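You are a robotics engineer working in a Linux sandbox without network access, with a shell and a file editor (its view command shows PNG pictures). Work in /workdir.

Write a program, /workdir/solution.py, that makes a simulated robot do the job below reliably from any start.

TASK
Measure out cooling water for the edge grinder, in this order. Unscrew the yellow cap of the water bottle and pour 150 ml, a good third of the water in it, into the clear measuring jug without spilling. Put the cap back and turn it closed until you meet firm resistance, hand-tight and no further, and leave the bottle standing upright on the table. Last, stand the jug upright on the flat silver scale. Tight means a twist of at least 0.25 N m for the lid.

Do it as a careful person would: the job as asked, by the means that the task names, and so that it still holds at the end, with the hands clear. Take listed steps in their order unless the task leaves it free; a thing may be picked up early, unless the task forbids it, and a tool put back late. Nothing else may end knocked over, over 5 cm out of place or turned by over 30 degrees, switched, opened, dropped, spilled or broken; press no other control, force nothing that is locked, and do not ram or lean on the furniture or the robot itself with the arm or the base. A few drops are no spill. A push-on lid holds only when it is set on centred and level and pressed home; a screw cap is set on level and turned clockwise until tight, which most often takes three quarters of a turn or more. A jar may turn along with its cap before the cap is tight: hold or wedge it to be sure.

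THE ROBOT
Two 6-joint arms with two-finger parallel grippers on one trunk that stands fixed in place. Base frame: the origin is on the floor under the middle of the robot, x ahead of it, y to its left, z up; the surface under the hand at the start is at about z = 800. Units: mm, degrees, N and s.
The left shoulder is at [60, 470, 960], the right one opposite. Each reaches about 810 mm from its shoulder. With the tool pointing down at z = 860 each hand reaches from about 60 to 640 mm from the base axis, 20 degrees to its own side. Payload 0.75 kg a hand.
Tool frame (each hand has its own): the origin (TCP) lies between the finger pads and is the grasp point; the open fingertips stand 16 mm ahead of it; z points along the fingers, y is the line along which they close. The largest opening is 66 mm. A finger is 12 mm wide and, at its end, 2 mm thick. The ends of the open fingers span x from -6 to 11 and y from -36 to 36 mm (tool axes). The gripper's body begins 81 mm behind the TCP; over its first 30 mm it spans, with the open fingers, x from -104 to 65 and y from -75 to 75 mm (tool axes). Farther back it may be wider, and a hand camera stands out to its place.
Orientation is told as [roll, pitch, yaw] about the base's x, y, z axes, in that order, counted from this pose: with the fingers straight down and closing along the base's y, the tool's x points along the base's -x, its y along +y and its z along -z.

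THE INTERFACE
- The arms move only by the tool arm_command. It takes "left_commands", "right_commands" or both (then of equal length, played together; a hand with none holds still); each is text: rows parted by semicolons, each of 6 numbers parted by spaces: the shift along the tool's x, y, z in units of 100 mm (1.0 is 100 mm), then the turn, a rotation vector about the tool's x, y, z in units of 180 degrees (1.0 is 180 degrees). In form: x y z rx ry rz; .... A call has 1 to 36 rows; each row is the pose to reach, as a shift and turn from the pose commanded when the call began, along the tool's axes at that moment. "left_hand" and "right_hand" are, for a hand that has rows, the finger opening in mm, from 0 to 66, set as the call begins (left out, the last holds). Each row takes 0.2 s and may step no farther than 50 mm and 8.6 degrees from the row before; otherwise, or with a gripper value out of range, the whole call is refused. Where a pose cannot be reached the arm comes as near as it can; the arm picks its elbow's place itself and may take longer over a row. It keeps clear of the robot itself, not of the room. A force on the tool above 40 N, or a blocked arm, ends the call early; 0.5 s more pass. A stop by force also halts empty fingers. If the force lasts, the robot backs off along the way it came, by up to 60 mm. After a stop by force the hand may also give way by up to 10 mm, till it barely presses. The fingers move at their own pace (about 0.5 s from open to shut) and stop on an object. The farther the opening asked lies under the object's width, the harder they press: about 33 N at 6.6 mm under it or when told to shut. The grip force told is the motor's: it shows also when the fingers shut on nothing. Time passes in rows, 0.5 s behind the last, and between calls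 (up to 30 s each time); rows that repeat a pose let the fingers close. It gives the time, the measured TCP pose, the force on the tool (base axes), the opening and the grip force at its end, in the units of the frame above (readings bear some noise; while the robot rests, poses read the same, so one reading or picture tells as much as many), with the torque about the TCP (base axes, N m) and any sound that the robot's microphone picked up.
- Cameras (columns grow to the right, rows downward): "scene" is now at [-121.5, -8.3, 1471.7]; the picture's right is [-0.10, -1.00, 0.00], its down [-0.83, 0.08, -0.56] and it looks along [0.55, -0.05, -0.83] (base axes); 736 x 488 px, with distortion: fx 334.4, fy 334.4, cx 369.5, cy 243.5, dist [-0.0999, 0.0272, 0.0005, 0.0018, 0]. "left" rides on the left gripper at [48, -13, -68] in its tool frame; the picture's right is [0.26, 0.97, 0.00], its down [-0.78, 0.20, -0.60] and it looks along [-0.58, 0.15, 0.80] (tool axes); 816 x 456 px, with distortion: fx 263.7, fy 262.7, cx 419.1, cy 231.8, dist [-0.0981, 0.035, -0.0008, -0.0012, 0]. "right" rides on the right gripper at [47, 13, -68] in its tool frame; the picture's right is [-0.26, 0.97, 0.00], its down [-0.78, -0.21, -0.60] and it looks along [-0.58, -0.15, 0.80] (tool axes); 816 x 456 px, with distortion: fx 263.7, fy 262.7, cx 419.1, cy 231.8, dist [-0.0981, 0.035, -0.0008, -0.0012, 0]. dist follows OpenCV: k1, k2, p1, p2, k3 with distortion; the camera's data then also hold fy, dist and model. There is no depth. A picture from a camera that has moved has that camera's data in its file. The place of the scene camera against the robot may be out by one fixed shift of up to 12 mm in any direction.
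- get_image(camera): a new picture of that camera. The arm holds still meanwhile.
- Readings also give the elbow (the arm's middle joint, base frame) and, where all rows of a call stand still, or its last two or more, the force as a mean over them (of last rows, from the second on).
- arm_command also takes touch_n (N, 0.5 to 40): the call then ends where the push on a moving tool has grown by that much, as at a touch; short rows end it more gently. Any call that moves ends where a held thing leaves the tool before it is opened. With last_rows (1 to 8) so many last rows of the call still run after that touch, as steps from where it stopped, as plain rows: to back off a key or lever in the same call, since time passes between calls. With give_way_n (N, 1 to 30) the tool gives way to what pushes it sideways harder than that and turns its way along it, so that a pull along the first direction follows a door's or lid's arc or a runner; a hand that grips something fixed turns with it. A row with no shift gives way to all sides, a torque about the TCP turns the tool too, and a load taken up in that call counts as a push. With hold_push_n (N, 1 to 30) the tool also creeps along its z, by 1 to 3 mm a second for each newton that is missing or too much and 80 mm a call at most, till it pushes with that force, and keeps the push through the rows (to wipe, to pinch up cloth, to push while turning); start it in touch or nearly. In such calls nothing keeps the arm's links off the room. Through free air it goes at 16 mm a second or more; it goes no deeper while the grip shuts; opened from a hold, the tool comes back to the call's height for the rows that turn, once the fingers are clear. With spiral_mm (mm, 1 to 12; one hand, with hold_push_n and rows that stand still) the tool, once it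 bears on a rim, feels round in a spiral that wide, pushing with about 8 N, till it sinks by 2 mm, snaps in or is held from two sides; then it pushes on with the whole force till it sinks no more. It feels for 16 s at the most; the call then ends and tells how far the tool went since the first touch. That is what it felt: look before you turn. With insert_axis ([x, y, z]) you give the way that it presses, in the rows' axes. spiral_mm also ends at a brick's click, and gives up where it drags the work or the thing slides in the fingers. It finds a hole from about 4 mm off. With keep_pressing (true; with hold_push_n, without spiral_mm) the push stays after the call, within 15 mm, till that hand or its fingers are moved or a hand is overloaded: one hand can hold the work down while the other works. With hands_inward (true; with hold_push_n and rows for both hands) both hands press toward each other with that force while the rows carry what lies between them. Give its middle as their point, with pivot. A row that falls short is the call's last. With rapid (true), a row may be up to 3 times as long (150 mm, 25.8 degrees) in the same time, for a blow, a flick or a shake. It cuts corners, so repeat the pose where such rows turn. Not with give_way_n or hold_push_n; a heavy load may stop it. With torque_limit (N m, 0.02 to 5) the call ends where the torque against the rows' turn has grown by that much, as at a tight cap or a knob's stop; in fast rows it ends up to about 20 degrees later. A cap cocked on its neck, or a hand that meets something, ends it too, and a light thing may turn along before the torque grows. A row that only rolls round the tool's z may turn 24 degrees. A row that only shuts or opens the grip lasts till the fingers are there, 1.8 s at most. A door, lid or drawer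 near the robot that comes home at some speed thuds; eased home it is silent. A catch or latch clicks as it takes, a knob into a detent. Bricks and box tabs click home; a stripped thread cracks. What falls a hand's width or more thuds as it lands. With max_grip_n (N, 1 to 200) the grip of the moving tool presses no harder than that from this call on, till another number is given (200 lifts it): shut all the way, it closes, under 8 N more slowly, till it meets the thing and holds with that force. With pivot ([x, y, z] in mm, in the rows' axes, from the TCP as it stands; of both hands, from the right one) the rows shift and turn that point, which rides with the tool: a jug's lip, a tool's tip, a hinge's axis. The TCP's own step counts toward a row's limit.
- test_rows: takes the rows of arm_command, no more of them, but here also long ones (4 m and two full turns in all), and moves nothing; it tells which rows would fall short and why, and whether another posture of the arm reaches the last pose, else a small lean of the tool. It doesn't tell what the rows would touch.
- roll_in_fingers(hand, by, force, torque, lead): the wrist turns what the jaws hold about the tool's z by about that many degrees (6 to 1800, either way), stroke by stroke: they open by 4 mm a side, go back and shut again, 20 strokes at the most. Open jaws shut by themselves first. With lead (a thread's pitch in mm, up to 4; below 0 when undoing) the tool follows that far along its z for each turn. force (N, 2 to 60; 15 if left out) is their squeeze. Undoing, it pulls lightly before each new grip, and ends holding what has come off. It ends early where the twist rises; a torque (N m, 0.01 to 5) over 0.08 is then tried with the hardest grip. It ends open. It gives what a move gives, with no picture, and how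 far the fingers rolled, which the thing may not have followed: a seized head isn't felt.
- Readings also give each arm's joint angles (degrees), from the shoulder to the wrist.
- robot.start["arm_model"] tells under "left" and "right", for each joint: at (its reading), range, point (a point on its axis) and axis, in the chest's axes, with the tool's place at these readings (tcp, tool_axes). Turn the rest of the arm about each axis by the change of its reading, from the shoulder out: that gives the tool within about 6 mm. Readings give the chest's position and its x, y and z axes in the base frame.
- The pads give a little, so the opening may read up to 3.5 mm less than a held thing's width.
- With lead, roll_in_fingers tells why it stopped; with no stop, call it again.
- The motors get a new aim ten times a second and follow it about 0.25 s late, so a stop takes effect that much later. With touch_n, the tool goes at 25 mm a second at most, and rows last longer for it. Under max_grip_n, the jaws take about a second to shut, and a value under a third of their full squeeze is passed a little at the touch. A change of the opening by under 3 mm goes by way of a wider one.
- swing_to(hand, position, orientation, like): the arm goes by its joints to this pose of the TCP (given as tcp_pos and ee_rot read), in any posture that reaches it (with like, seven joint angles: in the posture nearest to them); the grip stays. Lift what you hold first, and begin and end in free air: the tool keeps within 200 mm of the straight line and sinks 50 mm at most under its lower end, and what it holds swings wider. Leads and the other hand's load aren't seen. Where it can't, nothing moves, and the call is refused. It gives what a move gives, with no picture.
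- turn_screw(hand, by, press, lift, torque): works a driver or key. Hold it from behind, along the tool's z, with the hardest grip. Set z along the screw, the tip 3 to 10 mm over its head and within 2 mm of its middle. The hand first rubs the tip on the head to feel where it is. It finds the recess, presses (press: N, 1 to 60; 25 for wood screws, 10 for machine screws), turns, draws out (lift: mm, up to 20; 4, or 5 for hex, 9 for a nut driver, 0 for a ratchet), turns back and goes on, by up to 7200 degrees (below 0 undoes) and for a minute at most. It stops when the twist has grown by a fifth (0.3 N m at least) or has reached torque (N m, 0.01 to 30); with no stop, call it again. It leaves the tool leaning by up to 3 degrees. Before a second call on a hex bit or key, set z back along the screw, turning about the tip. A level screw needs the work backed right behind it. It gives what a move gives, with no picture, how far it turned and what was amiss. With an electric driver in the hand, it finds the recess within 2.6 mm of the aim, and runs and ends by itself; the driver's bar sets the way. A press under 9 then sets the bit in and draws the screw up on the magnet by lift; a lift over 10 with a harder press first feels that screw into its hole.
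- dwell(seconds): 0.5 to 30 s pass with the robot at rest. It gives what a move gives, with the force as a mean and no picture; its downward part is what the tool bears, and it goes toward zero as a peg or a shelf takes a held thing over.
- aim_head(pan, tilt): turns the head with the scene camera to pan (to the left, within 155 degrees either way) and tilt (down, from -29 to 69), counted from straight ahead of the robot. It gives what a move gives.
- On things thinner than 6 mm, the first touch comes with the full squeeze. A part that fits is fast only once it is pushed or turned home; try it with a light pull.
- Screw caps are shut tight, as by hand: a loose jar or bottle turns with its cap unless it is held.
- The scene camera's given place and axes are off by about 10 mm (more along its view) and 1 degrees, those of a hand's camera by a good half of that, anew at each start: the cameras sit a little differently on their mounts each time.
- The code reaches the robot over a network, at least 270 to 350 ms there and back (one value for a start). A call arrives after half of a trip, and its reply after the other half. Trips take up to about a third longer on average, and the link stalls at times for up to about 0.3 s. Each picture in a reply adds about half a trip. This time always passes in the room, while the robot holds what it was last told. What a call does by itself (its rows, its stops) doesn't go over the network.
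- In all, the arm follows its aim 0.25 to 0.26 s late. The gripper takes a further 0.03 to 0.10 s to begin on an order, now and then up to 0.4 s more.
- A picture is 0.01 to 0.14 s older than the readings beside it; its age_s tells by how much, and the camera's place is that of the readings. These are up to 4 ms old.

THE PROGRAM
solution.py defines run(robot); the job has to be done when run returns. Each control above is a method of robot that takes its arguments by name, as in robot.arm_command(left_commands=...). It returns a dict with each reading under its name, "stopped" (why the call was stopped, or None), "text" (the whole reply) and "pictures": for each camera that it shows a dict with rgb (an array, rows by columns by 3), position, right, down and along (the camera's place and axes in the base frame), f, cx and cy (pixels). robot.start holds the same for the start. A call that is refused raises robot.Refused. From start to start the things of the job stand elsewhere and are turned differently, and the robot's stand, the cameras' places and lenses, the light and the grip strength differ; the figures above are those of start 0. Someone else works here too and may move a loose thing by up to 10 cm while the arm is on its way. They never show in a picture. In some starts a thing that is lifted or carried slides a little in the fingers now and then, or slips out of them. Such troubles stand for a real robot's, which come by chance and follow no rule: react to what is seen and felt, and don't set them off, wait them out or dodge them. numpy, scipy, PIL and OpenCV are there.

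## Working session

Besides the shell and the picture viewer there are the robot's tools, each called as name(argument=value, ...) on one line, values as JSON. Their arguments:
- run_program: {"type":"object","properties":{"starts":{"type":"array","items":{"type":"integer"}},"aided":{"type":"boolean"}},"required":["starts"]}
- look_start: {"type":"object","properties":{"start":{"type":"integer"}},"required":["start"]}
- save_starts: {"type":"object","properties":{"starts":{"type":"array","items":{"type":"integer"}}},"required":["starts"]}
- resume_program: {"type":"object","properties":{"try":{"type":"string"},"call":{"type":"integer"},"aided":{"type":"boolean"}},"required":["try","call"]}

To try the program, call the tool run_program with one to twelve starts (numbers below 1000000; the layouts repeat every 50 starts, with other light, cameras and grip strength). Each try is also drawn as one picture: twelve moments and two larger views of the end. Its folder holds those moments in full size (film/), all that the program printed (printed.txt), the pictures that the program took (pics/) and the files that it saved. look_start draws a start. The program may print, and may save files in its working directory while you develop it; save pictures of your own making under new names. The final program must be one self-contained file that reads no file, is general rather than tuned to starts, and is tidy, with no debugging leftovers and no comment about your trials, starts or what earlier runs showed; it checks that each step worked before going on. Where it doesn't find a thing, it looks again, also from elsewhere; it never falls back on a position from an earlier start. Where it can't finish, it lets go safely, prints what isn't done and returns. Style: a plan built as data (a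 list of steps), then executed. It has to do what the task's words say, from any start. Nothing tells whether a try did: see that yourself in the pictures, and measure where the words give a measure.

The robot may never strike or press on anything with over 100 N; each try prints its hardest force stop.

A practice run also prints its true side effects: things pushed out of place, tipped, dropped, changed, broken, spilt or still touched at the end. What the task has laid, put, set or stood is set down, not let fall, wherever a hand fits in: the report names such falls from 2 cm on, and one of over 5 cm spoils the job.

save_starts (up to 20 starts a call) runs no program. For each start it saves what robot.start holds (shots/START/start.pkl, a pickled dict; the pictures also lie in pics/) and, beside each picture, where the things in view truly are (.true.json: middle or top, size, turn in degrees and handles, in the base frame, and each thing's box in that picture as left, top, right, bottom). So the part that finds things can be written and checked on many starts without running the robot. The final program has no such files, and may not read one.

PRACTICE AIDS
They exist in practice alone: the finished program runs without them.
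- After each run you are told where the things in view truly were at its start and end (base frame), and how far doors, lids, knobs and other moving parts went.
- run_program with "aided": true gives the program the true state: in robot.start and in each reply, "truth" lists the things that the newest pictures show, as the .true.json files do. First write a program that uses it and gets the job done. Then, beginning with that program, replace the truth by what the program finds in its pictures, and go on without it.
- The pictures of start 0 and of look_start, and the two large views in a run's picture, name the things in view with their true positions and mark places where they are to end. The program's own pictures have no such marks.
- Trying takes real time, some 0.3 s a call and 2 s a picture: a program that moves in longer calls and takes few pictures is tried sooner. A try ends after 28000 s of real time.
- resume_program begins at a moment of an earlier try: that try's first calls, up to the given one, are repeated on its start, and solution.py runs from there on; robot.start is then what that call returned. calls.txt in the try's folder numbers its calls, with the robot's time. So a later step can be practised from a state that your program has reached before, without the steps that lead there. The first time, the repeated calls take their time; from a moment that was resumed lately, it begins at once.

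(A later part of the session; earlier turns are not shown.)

run_program(starts=[0,3,11,16,18], aided=true)

```text
start 0: the program ran to its end; ended at 389 s after 158 calls; force stops 0; side effects: none; picture: runs/015_start0/film.png
truly, at the start (base frame, mm): water bottle middle [448.0, 159.0, 906.0], turned 11.0 degrees; measuring jug middle [475.0, -30.0, 872.0], turned 0.0 degrees; bench scale pan top [408.0, -190.0, 818.0], turned -90.0 degrees; lid middle [448.0, 159.0, 1010.0], turned 10.0 degrees; bench scale tare button middle [304.0, -245.0, 819.0], slid to -0.0 (shut 0.0, open 2.0); bench scale middle [390.0, -190.0, 809.0], turned -90.0 degrees; top square of the stack middle [625.0, 316.0, 973.0], turned -89.0 degrees; stacked glass square middle [627.0, 315.0, 968.0], turned -90.0 degrees; stacked glass square middle [624.0, 317.0, 963.0], turned -90.0 degrees; stacked glass square middle [624.0, 316.0, 958.0], turned -90.0 degrees; stacked glass square middle [624.0, 314.0, 953.0], turned -89.0 degrees; stacked glass square middle [624.0, 315.0, 948.0], turned -89.0 degrees; stacked glass square middle [624.0, 316.0, 943.0], turned -89.0 degrees; stacked glass square middle [622.0, 315.0, 938.0], turned -89.0 degrees; stacked glass square middle [623.0, 316.0, 933.0], turned -89.0 degrees; tenth square from the top of the stack middle [623.0, 316.0, 928.0], turned -89.0 degrees
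truly, at the end (base frame, mm): water bottle middle [450.0, 158.0, 906.0], turned 11.0 degrees; measuring jug middle [418.0, -199.0, 890.0], turned 1.0 degrees; bench scale pan top [408.0, -190.0, 818.0], turned -90.0 degrees; lid middle [450.0, 158.0, 1010.0], turned 52.0 degrees; first square of the single glass strip middle [252.0, -347.0, 802.0], turned -91.0 degrees; second square of the single glass strip middle [361.0, -349.0, 802.0], turned -91.0 degrees; bench scale tare button middle [304.0, -245.0, 819.0], slid to -0.0 (shut 0.0, open 2.0); single glass square middle [258.0, -517.0, 802.0], turned -83.0 degrees; top square of the stack middle [625.0, 316.0, 973.0], turned -89.0 degrees; stacked glass square middle [627.0, 315.0, 968.0], turned -90.0 degrees; stacked glass square middle [624.0, 317.0, 963.0], turned -90.0 degrees; third square of the single glass strip middle [470.0, -351.0, 802.0], turned -91.0 degrees; stacked glass square middle [624.0, 316.0, 958.0], turned -90.0 degrees; stacked glass square middle [624.0, 314.0, 953.0], turned -89.0 degrees; stacked glass square middle [624.0, 315.0, 948.0], turned -89.0 degrees; stacked glass square middle [624.0, 316.0, 943.0], turned -89.0 degrees
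truly, parts that move: bench scale tare button slides from 0 (shut) to 2 (open) mm: -0 at the start, -0 to -0 on the way, -0 at the end
cpu 27

start 3: the program ran to its end; ended at 430 s after 181 calls; force stops 0; side effects: none; picture: runs/015_start3/film.png
truly, at the start (base frame, mm): water bottle middle [347.0, 116.0, 906.0], turned 135.0 degrees; measuring jug middle [514.0, 53.0, 872.0], turned -61.0 degrees; bench scale pan top [408.0, -190.0, 818.0], turned -90.0 degrees; lid middle [347.0, 116.0, 1010.0], turned 135.0 degrees; bench scale tare button middle [304.0, -245.0, 819.0], slid to -0.0 (shut 0.0, open 2.0); bench scale middle [390.0, -190.0, 809.0], turned -90.0 degrees; top square of the stack middle [625.0, 316.0, 973.0], turned -89.0 degrees; stacked glass square middle [627.0, 315.0, 968.0], turned -90.0 degrees; stacked glass square middle [624.0, 317.0, 963.0], turned -90.0 degrees; stacked glass square middle [624.0, 316.0, 958.0], turned -90.0 degrees; stacked glass square middle [624.0, 314.0, 953.0], turned -89.0 degrees; stacked glass square middle [624.0, 315.0, 948.0], turned -89.0 degrees; stacked glass square middle [624.0, 316.0, 943.0], turned -89.0 degrees; stacked glass square middle [622.0, 315.0, 938.0], turned -89.0 degrees; stacked glass square middle [623.0, 316.0, 933.0], turned -89.0 degrees; tenth square from the top of the stack middle [623.0, 316.0, 928.0], turned -89.0 degrees
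truly, at the end (base frame, mm): water bottle middle [323.0, 175.0, 906.0], turned 138.0 degrees; measuring jug middle [401.0, -207.0, 890.0], turned -107.0 degrees; bench scale pan top [408.0, -190.0, 818.0], turned -90.0 degrees; lid middle [323.0, 175.0, 1010.0], turned -151.0 degrees; first square of the single glass strip middle [252.0, -347.0, 802.0], turned -91.0 degrees; second square of the single glass strip middle [361.0, -349.0, 802.0], turned -91.0 degrees; bench scale tare button middle [304.0, -245.0, 819.0], slid to -0.0 (shut 0.0, open 2.0); single glass square middle [258.0, -517.0, 802.0], turned -83.0 degrees; top square of the stack middle [625.0, 316.0, 973.0], turned -89.0 degrees; stacked glass square middle [627.0, 315.0, 968.0], turned -90.0 degrees; stacked glass square middle [624.0, 317.0, 963.0], turned -90.0 degrees; stacked glass square middle [624.0, 316.0, 958.0], turned -90.0 degrees; third square of the single glass strip middle [470.0, -351.0, 802.0], turned -91.0 degrees; stacked glass square middle [624.0, 314.0, 953.0], turned -89.0 degrees; stacked glass square middle [624.0, 315.0, 948.0], turned -89.0 degrees; stacked glass square middle [624.0, 316.0, 943.0], turned -89.0 degrees
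truly, parts that move: bench scale tare button slides from 0 (shut) to 2 (open) mm: -0 at the start, -0 to -0 on the way, -0 at the end
cpu 29

start 11: the program ran to its end; ended at 450 s after 183 calls; force stops 0; side effects: none; picture: runs/015_start11/film.png
truly, at the start (base frame, mm): water bottle middle [322.0, 18.0, 906.0], turned -142.0 degrees; measuring jug middle [562.0, 17.0, 872.0], turned -21.0 degrees; bench scale pan top [408.0, -190.0, 818.0], turned -90.0 degrees; lid middle [322.0, 18.0, 1010.0], turned -142.0 degrees; bench scale tare button middle [304.0, -245.0, 819.0], slid to -0.0 (shut 0.0, open 2.0); bench scale middle [390.0, -190.0, 809.0], turned -90.0 degrees; first square of the single glass strip middle [252.0, -347.0, 802.0], turned -91.0 degrees; second square of the single glass strip middle [361.0, -349.0, 802.0], turned -91.0 degrees
truly, at the end (base frame, mm): water bottle middle [324.0, 17.0, 906.0], turned -142.0 degrees; measuring jug middle [423.0, -193.0, 890.0], turned 31.0 degrees; bench scale pan top [408.0, -190.0, 818.0], turned -90.0 degrees; first square of the single glass strip middle [252.0, -347.0, 802.0], turned -91.0 degrees; second square of the single glass strip middle [361.0, -349.0, 802.0], turned -91.0 degrees; bench scale tare button middle [304.0, -245.0, 819.0], slid to -0.0 (shut 0.0, open 2.0); single glass square middle [258.0, -517.0, 802.0], turned -83.0 degrees; top square of the stack middle [625.0, 315.0, 973.0], turned -89.0 degrees; lid middle [324.0, 17.0, 1010.0], turned -85.0 degrees; stacked glass square middle [627.0, 315.0, 968.0], turned -90.0 degrees; stacked glass square middle [624.0, 317.0, 963.0], turned -90.0 degrees; stacked glass square middle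 [624.0, 316.0, 958.0], turned -90.0 degrees; third square of the single glass strip middle [470.0, -351.0, 802.0], turned -91.0 degrees; stacked glass square middle [624.0, 314.0, 953.0], turned -89.0 degrees; stacked glass square middle [624.0, 315.0, 948.0], turned -89.0 degrees; stacked glass square middle [624.0, 315.0, 943.0], turned -89.0 degrees
truly, parts that move: bench scale tare button slides from 0 (shut) to 2 (open) mm: -0 at the start, -0 to -0 on the way, -0 at the end
cpu 33

start 16: the program ran to its end; ended at 386 s after 158 calls; force stops 0; side effects: none; picture: runs/015_start16/film.png
truly, at the start (base frame, mm): water bottle middle [479.0, 151.0, 906.0], turned 79.0 degrees; measuring jug middle [459.0, 26.0, 872.0], turned 4.0 degrees; bench scale pan top [408.0, -140.0, 818.0], turned -90.0 degrees; lid middle [479.0, 151.0, 1010.0], turned 79.0 degrees; single glass square middle [258.0, -467.0, 802.0], turned -83.0 degrees; first square of the single glass strip middle [252.0, -297.0, 802.0], turned -91.0 degrees; second square of the single glass strip middle [361.0, -299.0, 802.0], turned -91.0 degrees; third square of the single glass strip middle [470.0, -301.0, 802.0], turned -91.0 degrees; bench scale tare button middle [304.0, -195.0, 819.0], slid to -0.0 (shut 0.0, open 2.0); first square of the left glass strip middle [506.0, -638.0, 802.0], turned -90.0 degrees
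truly, at the end (base frame, mm): water bottle middle [449.0, 202.0, 906.0], turned 80.0 degrees; measuring jug middle [423.0, -145.0, 890.0], turned 1.0 degrees; bench scale pan top [408.0, -140.0, 818.0], turned -90.0 degrees; lid middle [449.0, 202.0, 1010.0], turned 140.0 degrees; single glass square middle [258.0, -467.0, 802.0], turned -83.0 degrees; first square of the single glass strip middle [252.0, -297.0, 802.0], turned -91.0 degrees; second square of the single glass strip middle [361.0, -299.0, 802.0], turned -91.0 degrees; top square of the stack middle [625.0, 366.0, 973.0], turned -89.0 degrees; stacked glass square middle [627.0, 365.0, 968.0], turned -90.0 degrees; stacked glass square middle [624.0, 367.0, 963.0], turned -90.0 degrees; stacked glass square middle [624.0, 366.0, 958.0], turned -90.0 degrees; bench scale tare button middle [304.0, -195.0, 819.0], slid to -0.0 (shut 0.0, open 2.0); stacked glass square middle [624.0, 364.0, 953.0], turned -89.0 degrees; stacked glass square middle [624.0, 365.0, 948.0], turned -89.0 degrees; stacked glass square middle [624.0, 366.0, 943.0], turned -89.0 degrees; stacked glass square middle [622.0, 365.0, 938.0], turned -89.0 degrees
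truly, parts that move: bench scale tare button slides from 0 (shut) to 2 (open) mm: -0 at the start, -0 to -0 on the way, -0 at the end
cpu 27

start 18: the program ran to its end; ended at 411 s after 179 calls; force stops 0; side effects: none; picture: runs/015_start18/film.png
truly, at the start (base frame, mm): water bottle middle [332.0, 252.0, 906.0], turned 135.0 degrees; measuring jug middle [330.0, 112.0, 872.0], turned -172.0 degrees; bench scale pan top [408.0, -140.0, 818.0], turned -90.0 degrees; lid middle [332.0, 252.0, 1010.0], turned 134.0 degrees; single glass square middle [258.0, -467.0, 802.0], turned -83.0 degrees; top square of the stack middle [625.0, 366.0, 973.0], turned -89.0 degrees; stacked glass square middle [627.0, 365.0, 968.0], turned -90.0 degrees; stacked glass square middle [624.0, 367.0, 963.0], turned -90.0 degrees; stacked glass square middle [624.0, 366.0, 958.0], turned -90.0 degrees; stacked glass square middle [624.0, 364.0, 953.0], turned -89.0 degrees; stacked glass square middle [624.0, 365.0, 948.0], turned -89.0 degrees; stacked glass square middle [624.0, 366.0, 943.0], turned -89.0 degrees; first square of the single glass strip middle [252.0, -297.0, 802.0], turned -91.0 degrees; stacked glass square middle [622.0, 365.0, 938.0], turned -89.0 degrees; second square of the single glass strip middle [361.0, -299.0, 802.0], turned -91.0 degrees; stacked glass square middle [623.0, 366.0, 933.0], turned -89.0 degrees
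truly, at the end (base frame, mm): water bottle middle [287.0, 289.0, 906.0], turned 114.0 degrees; measuring jug middle [394.0, -144.0, 890.0], turned -175.0 degrees; bench scale pan top [408.0, -140.0, 818.0], turned -90.0 degrees; lid middle [287.0, 289.0, 1010.0], turned 170.0 degrees; single glass square middle [258.0, -467.0, 802.0], turned -83.0 degrees; first square of the single glass strip middle [252.0, -297.0, 802.0], turned -91.0 degrees; top square of the stack middle [625.0, 366.0, 973.0], turned -89.0 degrees; second square of the single glass strip middle [361.0, -299.0, 802.0], turned -91.0 degrees; stacked glass square middle [627.0, 365.0, 968.0], turned -90.0 degrees; stacked glass square middle [624.0, 367.0, 963.0], turned -90.0 degrees; stacked glass square middle [624.0, 366.0, 958.0], turned -90.0 degrees; stacked glass square middle [624.0, 364.0, 953.0], turned -89.0 degrees; stacked glass square middle [624.0, 365.0, 948.0], turned -89.0 degrees; stacked glass square middle [624.0, 366.0, 943.0], turned -89.0 degrees; stacked glass square middle [622.0, 365.0, 938.0], turned -89.0 degrees; bench scale tare button middle [304.0, -195.0, 819.0], slid to -0.0 (shut 0.0, open 2.0)
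truly, parts that move: bench scale tare button slides from 0 (shut) to 2 (open) mm: -0 at the start, -0 to -0 on the way, -0 at the end
Trouble: the bottle could not be taken.
cpu 28
```

```bash
cd /workdir && ls runs | tail -20 && wc -l dev/s*.py dev/devtail.py
```

```text
010_start3
010_start5
010_start6
010_start7
010_start9
011_start0
012_start16
013_start1
013_start10
013_start16
014_start0
014_start16
014_start18
014_start3
014_start9
015_start0
015_start11
015_start16
015_start18
015_start3
  387 dev/s1_core.py
  316 dev/s2_see.py
   94 dev/s2b_find.py
  833 dev/s3_job.py
    2 dev/st0.py
   10 dev/summ.py
   57 dev/devtail.py
 1699 total
```

```bash
cd /workdir && cat dev/s1_core.py dev/devtail.py dev/build.sh
```

```text
"""Measure out 150 ml of water into the jug, close the bottle, and stand the jug on the scale.

The left hand holds the bottle from the side and the right hand works its cap from above.
Lengths are in mm and angles in degrees, in the robot's base frame.
"""
import re
from itertools import islice, product

import cv2
import numpy as np
from scipy.ndimage import map_coordinates
from scipy.optimize import brentq, least_squares
from scipy.spatial.distance import cdist
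from scipy.spatial.transform import Rotation

TABLE = 800.0
WANTED_ML = 150.0

MOUTH_RADIUS, MOUTH = 11.0, 213.0
RING = np.array([[15.7, 196.0], [16.2, 200.3]])  # profiles: radius, height above the bottle's base
CAP = np.array([[16.0, 203.5], [15.4, 212.0], [13.85, 215.3]])
RING_AND_CAP = np.vstack([RING, CAP])
BARE_RING = RING - [0.6, 0]  # seen from above, its edge is dark
CAP_EDGE = np.array([0.0, 0.0, 203.0])
LABEL_RADIUS, LABEL_FOOT, LABEL_TOP = 32.0, 64.5, 117.0
THREAD_PITCH, THREAD_TURN = 3.0, 270.0

JUG_HEIGHT = 145.3
JUG_RIM, JUG_BASE, JUG_SPOUT, JUG_HANDLE = 58.7, 50.0, 70.7, 101.0

SCALE_LENGTH, SCALE_WIDTH, SCALE_HEIGHT = 220.0, 170.0, 18.0
PAN = np.array([18.0, 0.0, 0.0])

UP = np.array([0.0, 0.0, 1.0])


class Trouble(Exception):
    """A step could not be done."""


# ---------------------------------------------------------------- geometry

def norm(v):
    return np.linalg.norm(v, axis=-1)


def unit(v):
    v = np.asarray(v, float)
    return v / np.maximum(norm(v), 1e-9)[..., None]


def turn(vector):
    return Rotation.from_rotvec(vector, degrees=True).as_matrix()


def turn_vector(matrix):
    return Rotation.from_matrix(matrix).as_rotvec(degrees=True)


def about_y(angle):
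    c, s = np.cos(np.radians(angle)), np.sin(np.radians(angle))
    return np.array([[c, 0, s], [0, 1, 0], [-s, 0, c]])


def about_z(angle):
    c, s = np.cos(np.radians(angle)), np.sin(np.radians(angle))
    return np.array([[c, -s, 0], [s, c, 0], [0, 0, 1]])


def angle_between(a, b):
    return np.degrees(np.arctan2(norm(np.cross(a, b)), np.dot(a, b)))


def turn_onto(a, b):
    """The least turn that brings direction a onto direction b."""
    return turn(unit(np.cross(a, b)) * angle_between(a, b))


def heading_of(v):
    return np.degrees(np.arctan2(v[1], v[0]))


def toward(heading):
    a = np.radians(heading)
    return np.stack([np.cos(a), np.sin(a), np.zeros_like(a)], -1)


def wrapped(angle):
    return (angle + 180) % 360 - 180


def at_height(point, z):
    return np.array([point[0], point[1], z], float)


def tool_axes(heading, dip, roll=0.0):
    """Tool axes with the fingers along a heading, dipped below the horizon."""
    return about_z(heading) @ about_y(90 + dip) @ about_z(roll)


class Pose:
    """A frame: its origin p and its axes R."""

    def __init__(self, p, R=np.eye(3)):
        self.p, self.R = np.array(p, float), R

    def __matmul__(self, other):
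        if isinstance(other, Pose):
            return Pose(self @ other.p, self.R @ other.R)
        return self.p + np.asarray(other, float) @ self.R.T

    def inverse(self):
        return Pose(-self.p @ self.R, self.R.T)

    def shifted(self, shift):
        return Pose(self.p + shift, self.R)

    def turned(self, matrix, pivot=None):
        pivot = self.p if pivot is None else pivot
        return Pose(pivot + matrix @ (self.p - pivot), matrix @ self.R)

    def nudged(self, x, pivot=None):
        return self.turned(turn(x[3:]), pivot).shifted(x[:3])

    def distance(self, other):
        """In mm, with a degree counted as two of them."""
        return norm(other.p - self.p) + 2 * norm(turn_vector(other.R @ self.R.T))

    def line_to(self, other, mm, degrees):
        shift, spin = other.p - self.p, turn_vector(other.R @ self.R.T)
        count = int(np.ceil(max(1, norm(shift) / mm, norm(spin) / degrees)))
        return [self.nudged(np.r_[shift, spin] * k / count) for k in range(1, count + 1)]


def placed(balls, pose):
    """Balls (rows of x, y, z and radius) that ride with a pose."""
    return np.column_stack([pose @ balls[:, :3], balls[:, 3]])


def thinned(points, spacing):
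    kept = [points[0]]
    for point in points:
        if norm(kept - point).min() > spacing:
            kept.append(point)
    return np.array(kept)


def gap(some, others):
    return (cdist(some[:, :3], others[:, :3]) - some[:, 3:] - others[:, 3]).min()


# ---------------------------------------------------------------- the arms

UPPER_ARM = np.array([59.55, 0.0, 300.0])
FOREARM, HAND = 300.0, 199.7
JOINT_LOW = np.array([-175.0, -104, 2, -175, -105, -175])
JOINT_HIGH = np.array([175.0, 70, 178, 175, 126, 175])
READ_ZERO = np.diag([-1.0, 1.0, -1.0])
OPEN = 66.0
FINGER_BALLS = np.array([[4.0, 3, 10, 7], [2, 8, -8, 13], [0, 13, -30, 19], [0, 15, -58, 22]])
HAND_BALLS = np.array([[0.0, y, -98, 23] for y in range(-56, 57, 28)]
                      + [[50, 0, -82, 26], [-45, 0, -105, 25], [-86, -18, -114, 31], [-86, 18, -114, 31],
                         [0, 0, -140, 36], [0, 0, -180, 36]])


class Arm:
    """One arm. Poses are true ones: the joints' offsets, sag and friction are allowed for."""

    def __init__(self, robot, readings, name):
        self.robot, self.readings, self.name = robot, readings, name
        self.side = 1 if name == "right" else -1
        self.shoulder = np.array([60.0, -470.0 * self.side, 960.0])
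        camera_axes = np.array([[-0.256 * self.side, -0.7757, -0.5769],
                                [0.9667, -0.2054 * self.side, -0.1528 * self.side],
                                [0.0, -0.5968, 0.8024]])
        self.mount = Pose([47.7, 12.5 * self.side, -67.5], turn(turn_vector(camera_axes)))
        self.offsets = np.zeros(6)
        self.load = 0.0
        self.goal, self.aim = self.joints, self.pose
        self.stops_known = 0

    def links(self, q):
        """The tool's pose, and a point on each joint's axis with that axis."""
        waist = about_z(self.side * q[0])
        elbow = self.shoulder + waist @ about_y(q[1]) @ UPPER_ARM
        forearm = waist @ about_y(q[1] + q[2]) @ about_z(self.side * q[3])
        wrist = elbow + forearm[:, 2] * FOREARM
        R = forearm @ about_y(q[4]) @ about_z(self.side * q[5])
        points = [self.shoulder, self.shoulder, elbow, wrist, wrist, wrist]
        axes = [self.side * UP, waist[:, 1], waist[:, 1], self.side * forearm[:, 2], forearm[:, 1], self.side * R[:, 2]]
        return Pose(wrist + R[:, 2] * HAND, R), np.array(points), np.array(axes)

    def forward(self, q):
        return self.links(q)[0]

    def solve(self, pose, near=None):
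        """Joint angles for a pose; beyond its reach the arm is left stretched."""
        wrist = pose.p - pose.R[:, 2] * HAND - self.shoulder
        upper = norm(UPPER_ARM)
        span = np.clip(norm(wrist), 20, upper + FOREARM - 1e-6)
        crook = np.degrees(np.arctan2(UPPER_ARM[0], UPPER_ARM[2]))
        raised = np.degrees(np.arccos((upper ** 2 + span ** 2 - FOREARM ** 2) / (2 * upper * span)))
        bent = np.degrees(np.arccos((upper ** 2 + FOREARM ** 2 - span ** 2) / (2 * upper * FOREARM)))
        waist = heading_of(wrist)
        shoulder, elbow = angle_between(UP, wrist) - raised - crook, 180 - bent + crook
        M = (about_z(waist) @ about_y(shoulder + elbow)).T @ pose.R
        postures = [np.array([self.side * waist, shoulder, elbow, self.side * heading_of(flip * M[:, 2]),
                              flip * angle_between(UP, M[:, 2]), self.side * heading_of([-flip * M[2, 0], flip * M[2, 1]])])
                    for flip in (1, -1)]
        return min(postures, key=lambda q: abs(q[3]) if near is None else abs(q - near).sum())

    def slack(self, pose):
        """Degrees to spare before a joint's end, a stretched elbow or a straight wrist."""
        q = self.solve(pose)
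        return min((q - JOINT_LOW).min() - 6, (JOINT_HIGH - q).min() - 6, q[2] - 43, 78 - abs(q[3]), abs(q[4]) - 12)

    def balls(self, q, width=OPEN):
        """The room that the hand and the forearm take up."""
        tool, points, _ = self.links(q)
        finger = FINGER_BALLS + [0, width / 2, 0, 0]
        forearm = np.column_stack([np.linspace(points[2], points[3], 8), np.full(8, 38)])
        return np.vstack([placed(np.vstack([finger, finger * [1, -1, 1, 1], HAND_BALLS]), tool), forearm])

    def facing(self, target, eye):
        """The pose in which the camera is at eye and sees the target past the fingers."""
        axes = tool_axes(heading_of(target - eye), angle_between(target - eye, UP) - 82)
        return Pose(eye - axes @ self.mount.p, axes)

    def call(self, control, **arguments):
        """Use a control, and keep its readings. Gives why it was stopped, or None."""
        reply = getattr(self.robot, control)(**arguments)
        self.readings.update(reply)
        reason = reply["stopped"] or ("out of reach" if "out of reach" in reply["text"] else None)
        self.readings["stops"] += bool(reason)
        return reason

    @property
    def width(self):
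        return self.readings[self.name + "_gripper_width"]

    @property
    def force(self):
        return np.array(self.readings[self.name + "_contact_force"])

    @property
    def moment(self):
        return np.array(self.readings[self.name + "_moment"])

    @property
    def joints(self):
        return np.delete(self.readings[self.name + "_joint angles"], 2) + self.offsets

    @property
    def pose(self):
        rounding = self.readings[self.name + "_tcp_pos"] - self.forward(self.joints - self.offsets).p
        return self.forward(self.joints).shifted(rounding)

    @property
    def target(self):
        return self.forward(self.goal)

    @property
    def roll(self):
        return self.goal[5] - self.offsets[5]

    def softness(self, q):
        """By how much each joint sags, and by how much friction holds it back."""
        tool, points, axes = self.links(q)
        upper, fore, hand = np.cross(np.diff([*points[1:4], tool.p], axis=0), -UP) @ axes[1] / 1000
        levers = (np.cross(tool.p - points, -UP) * axes).sum(1) / 1000
        shoulder, elbow = upper + fore + 0.2 * hand, fore + hand
        carried = self.load * levers * np.array([0, 0.22, 0.13, 1.3, 0.5, 0])
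        sag = np.array([0, 3.28 * shoulder - 0.125, 0.255 + 0.2 * elbow, 3.4 * levers[3], 0.115 + 0.96 * levers[4], 0])
        friction = np.array([0.13, 0.375 + 1.68 * shoulder, 0.285 + 0.5 * elbow, 0.15, 0.2 + 0.32 * levers[4], 0.2])
        return sag + carried, friction + 0.5 * abs(carried)

    def aim_for(self, q, way=0.0):
        """The pose to command so that joints moving in these ways (-1, 0, 1) come to q."""
        sag, friction = self.softness(q)
        return self.forward(q - self.offsets - sag + way * friction)

    def command(self, aim, q):
        """Command a pose outright, by the robot's own means of getting there."""
        angles = Rotation.from_matrix(aim.R @ READ_ZERO).as_euler("xyz", degrees=True)
        reason = self.call("swing_to", hand=self.name, position=aim.p.tolist(), orientation=angles.tolist(),
                           like=np.insert(q, 2, 0).tolist())
        if reason:
            self.give_up(reason)
        self.aim, self.stops_known = aim, self.readings["stops"]

    def give_up(self, reason):
        self.goal, self.aim = self.joints, self.aim_for(self.joints)
        raise Trouble(f"the {self.name} arm was stopped ({reason})")

    def send(self, aims, grip=None):
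        """Command these poses in turn.

        A stop resets what both arms are commanded, so that is given anew. The friction in a stretched arm can
        read as a force; where the arm was still following its rows at such a stop, it goes on.
        """
        rows, stops = [], 0
        for aim in aims:
            rows += (rows[-1] if rows else self.aim).line_to(aim, 48, 8.3)
        opening = {} if grip is None else {self.name + "_hand": float(grip)}
        while rows:
            if self.stops_known < self.readings["stops"]:
                self.command(self.aim, self.joints)
            steps = [self.aim.inverse() @ row for row in rows[:36]]
            text = "; ".join(" ".join(f"{v:.5f}" for v in np.r_[s.p / 100, turn_vector(s.R) / 180]) for s in steps)
            reason = self.call("arm_command", **{self.name + "_commands": text}, **opening)
            done = len(steps)
            if reason:
                stops += 1
                row = re.search(r"row (\d+).*the force", reason)
                here, last = self.aim_for(self.joints), int(row.group(1)) if row else 0
                off, done = min(((here.distance(rows[k]), k + 1) for k in range(max(0, last - 4), last)), default=(np.inf, 0))
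                if off > 20 or stops > 10:
                    self.give_up(reason)
            self.aim, rows = rows[done - 1], rows[done:]

    def follow_joints(self, postures, grip=None):
        aims = []
        for before, q in zip([self.goal, *postures], postures):
            aims.append(self.aim_for(q, np.clip((q - before) / 0.04, -1, 1)))
        self.goal = postures[-1]
        self.send(aims + [aims[-1]] * 2 + [self.aim_for(self.goal)], grip)

    def follow(self, poses, grip=None):
        postures = [self.goal]
        for pose in poses:
            postures.append(self.solve(pose, postures[-1]))
        if any(abs(q[3]) > 110 or q[2] < 25 for q in postures[1:]):
            raise Trouble(f"the {self.name} arm cannot reach that far")
        self.follow_joints(postures[1:], grip)

    def move(self, *poses, mm=22.0, degrees=4.5, grip=None):
        """Go along straight lines through the poses, at most so far in each fifth of a second."""
        path = [self.target]
        for pose in poses:
            path += path[-1].line_to(pose, mm, degrees)
        self.follow(path[1:], grip)

    def draw_back(self, distance, mm=8.0):
        self.move(self.target @ Pose([0, 0, -distance]), mm=mm)

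    def way_to(self, pose, start=None, pace=1.0):
        """The postures that lead to a pose when all joints turn evenly."""
        first, last = self.solve(start) if start else self.goal, self.solve(pose)
        count = int(np.ceil(max(2, (abs(last - first) / [3, 4, 5, 7, 7, 7]).max() / pace)))
        return np.linspace(first, last, count + 1)[1:]

    def sweep(self, pose, grip=None):
        self.follow_joints(self.way_to(pose), grip)

    def screw(self, angle, pitch=0.0, degrees=8.0):
        """Roll about the tool's axis, and advance along it as a thread would."""
        angles = np.linspace(0, angle, int(abs(angle) / degrees) + 2)[1:]
        self.follow([self.target @ Pose([0, 0, pitch * a / 360], about_z(a)) for a in angles])

    def settle(self, pose, mm=0.8, degrees=0.4, tries=4):
        """Creep up to a pose until the readings show that the tool is there."""
        self.goal = self.solve(pose, self.goal)
        extra = way = np.zeros(6)
        for _ in range(tries):
            now = self.pose
            if norm(now.p - pose.p) < mm and norm(turn_vector(now.R @ pose.R.T)) < degrees:
                return
            error = self.goal - self.solve(now, self.goal)
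            before, way = way, np.sign(error) * (abs(error) > [0.04, 0.06, 0.06, 0.12, 0.12, 0.1])
            extra = np.where(way * before > 0, extra + np.clip(error, -0.6, 0.6), 0)
            self.send([self.aim_for(self.goal + extra, 0.85 * way)] * 3 + [self.aim_for(self.goal)])

    def swing(self, pose):
        self.goal = self.solve(pose)
        self.command(self.aim_for(self.goal), self.goal)

    def grip(self, width):
        self.send([self.aim] * 4, width)

    def wait(self, seconds):
        self.call("dwell", seconds=seconds)

    def look(self):
        picture = self.robot.get_image(camera=self.name)["pictures"][self.name]
        return View(picture, self.pose @ self.mount)



# ---- dev
import pickle, time
np.set_printoptions(precision=1,suppress=True,linewidth=200)
TRUTH={}; LOG=[]; STATE={}
def note(*a): print('[%d %.0f]'%(len(LOG),STATE.get('clock',0)),*[round(float(x),2) if isinstance(x,(float,np.floating)) else x for x in a],file=NOTES,flush=True)
NOTES=open('n.txt','w')
class Spy:
    def __init__(s,r):
        s._r=r; s.start=r.start; s.Refused=r.Refused; STATE.update({k:v for k,v in r.start.items() if k.startswith(('left_','right_','clock'))})
        for t in r.start.get('truth',[]): TRUTH[t['name']]=t
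    def __getattr__(s,n):
        def f(**kw):
            r=getattr(s._r,n)(**kw); STATE.update({k:v for k,v in r.items() if k.startswith(('left_','right_','clock'))})
            tr=[t for t in r.get('truth',[]) if 'squa' not in t['name']]
            for t in tr: TRUTH[t['name']]=t
            LOG.append(dict(name=n,kw=kw,text=r['text'],stopped=r['stopped'],state=dict(STATE),truth=tr))
            ex=[l for l in r['text'].split('\n') if not l.startswith(('left_','right_','chest','head','clock','taken','stops so far')) and 'joints allow' not in l]
            if ex: note('   >',n,ex)
            return r
        return f
def tell(a,tag=''):
    g=a.forward(a.goal); note(tag,a.name,a.pose.p,'err',a.pose.p-g.p,turn_vector(a.pose.R@g.R.T),'q',a.joints.round(),'F',a.force,a.readings[a.name+'_moment'],'w',a.width,a.readings[a.name+'_finger_force'])
def truth(*names):
    for n in names:
        if n in TRUTH: note('  TRUE',*[v if k in('name','centre','yaw','tilt','foot_top_z') else (k,v) for k,v in TRUTH[n].items() if k not in('size','handles')])
KEEP={}
def keep(k,v): KEEP.setdefault(k,[]).append((len(LOG),v))
def _enc(x):
    if isinstance(x,Pose): return ('P',x.p,x.R)
    return x
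def _dec(x): return Pose(x[1],x[2]) if isinstance(x,tuple) and x and isinstance(x[0],str) and x[0]=='P' else x
def _dump(job): return [{k:_enc(v) for k,v in o.__dict__.items() if k not in('robot','readings','left','right','arms') and not callable(v) and not isinstance(v,Arm)} for o in[job]+job.arms]
if 'PLAN' in globals():
    def _wrap(n,f):
        def g(job):
            if 'RESUME' in globals() and RESUME:
                import base64
                for o,d in zip([job]+job.arms,pickle.loads(base64.b64decode(RESUME.pop()))): o.__dict__.update({k:_dec(v) for k,v in d.items()})
            keep('job',(f.__name__,pickle.dumps(_dump(job)))); note('==',n); return f(job)
        return g
    if 'FROM' in globals(): PLAN=PLAN[[f.__name__ for n,f in PLAN].index(FROM):]
    if globals().get('UPTO'): PLAN=PLAN[:[f.__name__ for n,f in PLAN].index(UPTO)+1]
    PLAN=[(n,_wrap(n,globals()[f.__name__])) for n,f in PLAN]
    _look=Arm.look
    def _l(a):
        v=_look(a); keep('views',(a.name,dict(v.picture,rgb=cv2.imencode('.png',v.rgb)[1],tool=(a.pose.p,a.pose.R),width=a.width,clock=STATE['clock']),v.pose.p,v.pose.R,dict(TRUTH))); return v
    Arm.look=_l
    _slook=Job.look
    def _s(j,pictures=1):
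        v=_slook(j,pictures); keep('views',('scene',dict(v.picture,rgb=cv2.imencode('.png',v.rgb.round().astype(np.uint8))[1]),v.pose.p,v.pose.R,dict(TRUTH))); return v
    Job.look=_s
_run=globals().get('main') or run
def run(robot):
    t=time.process_time()
    try: _run(Spy(robot))
    finally: pickle.dump((LOG,KEEP),open('log.pkl','wb')); print('cpu',round(time.process_time()-t))
#!/bin/bash
cd /workdir; cat dev/s1_core.py dev/s2_see.py $(ls dev/s2b_*.py dev/s3_job.py 2>/dev/null) $1 dev/devtail.py > solution.py; python3 -m py_compile solution.py
```

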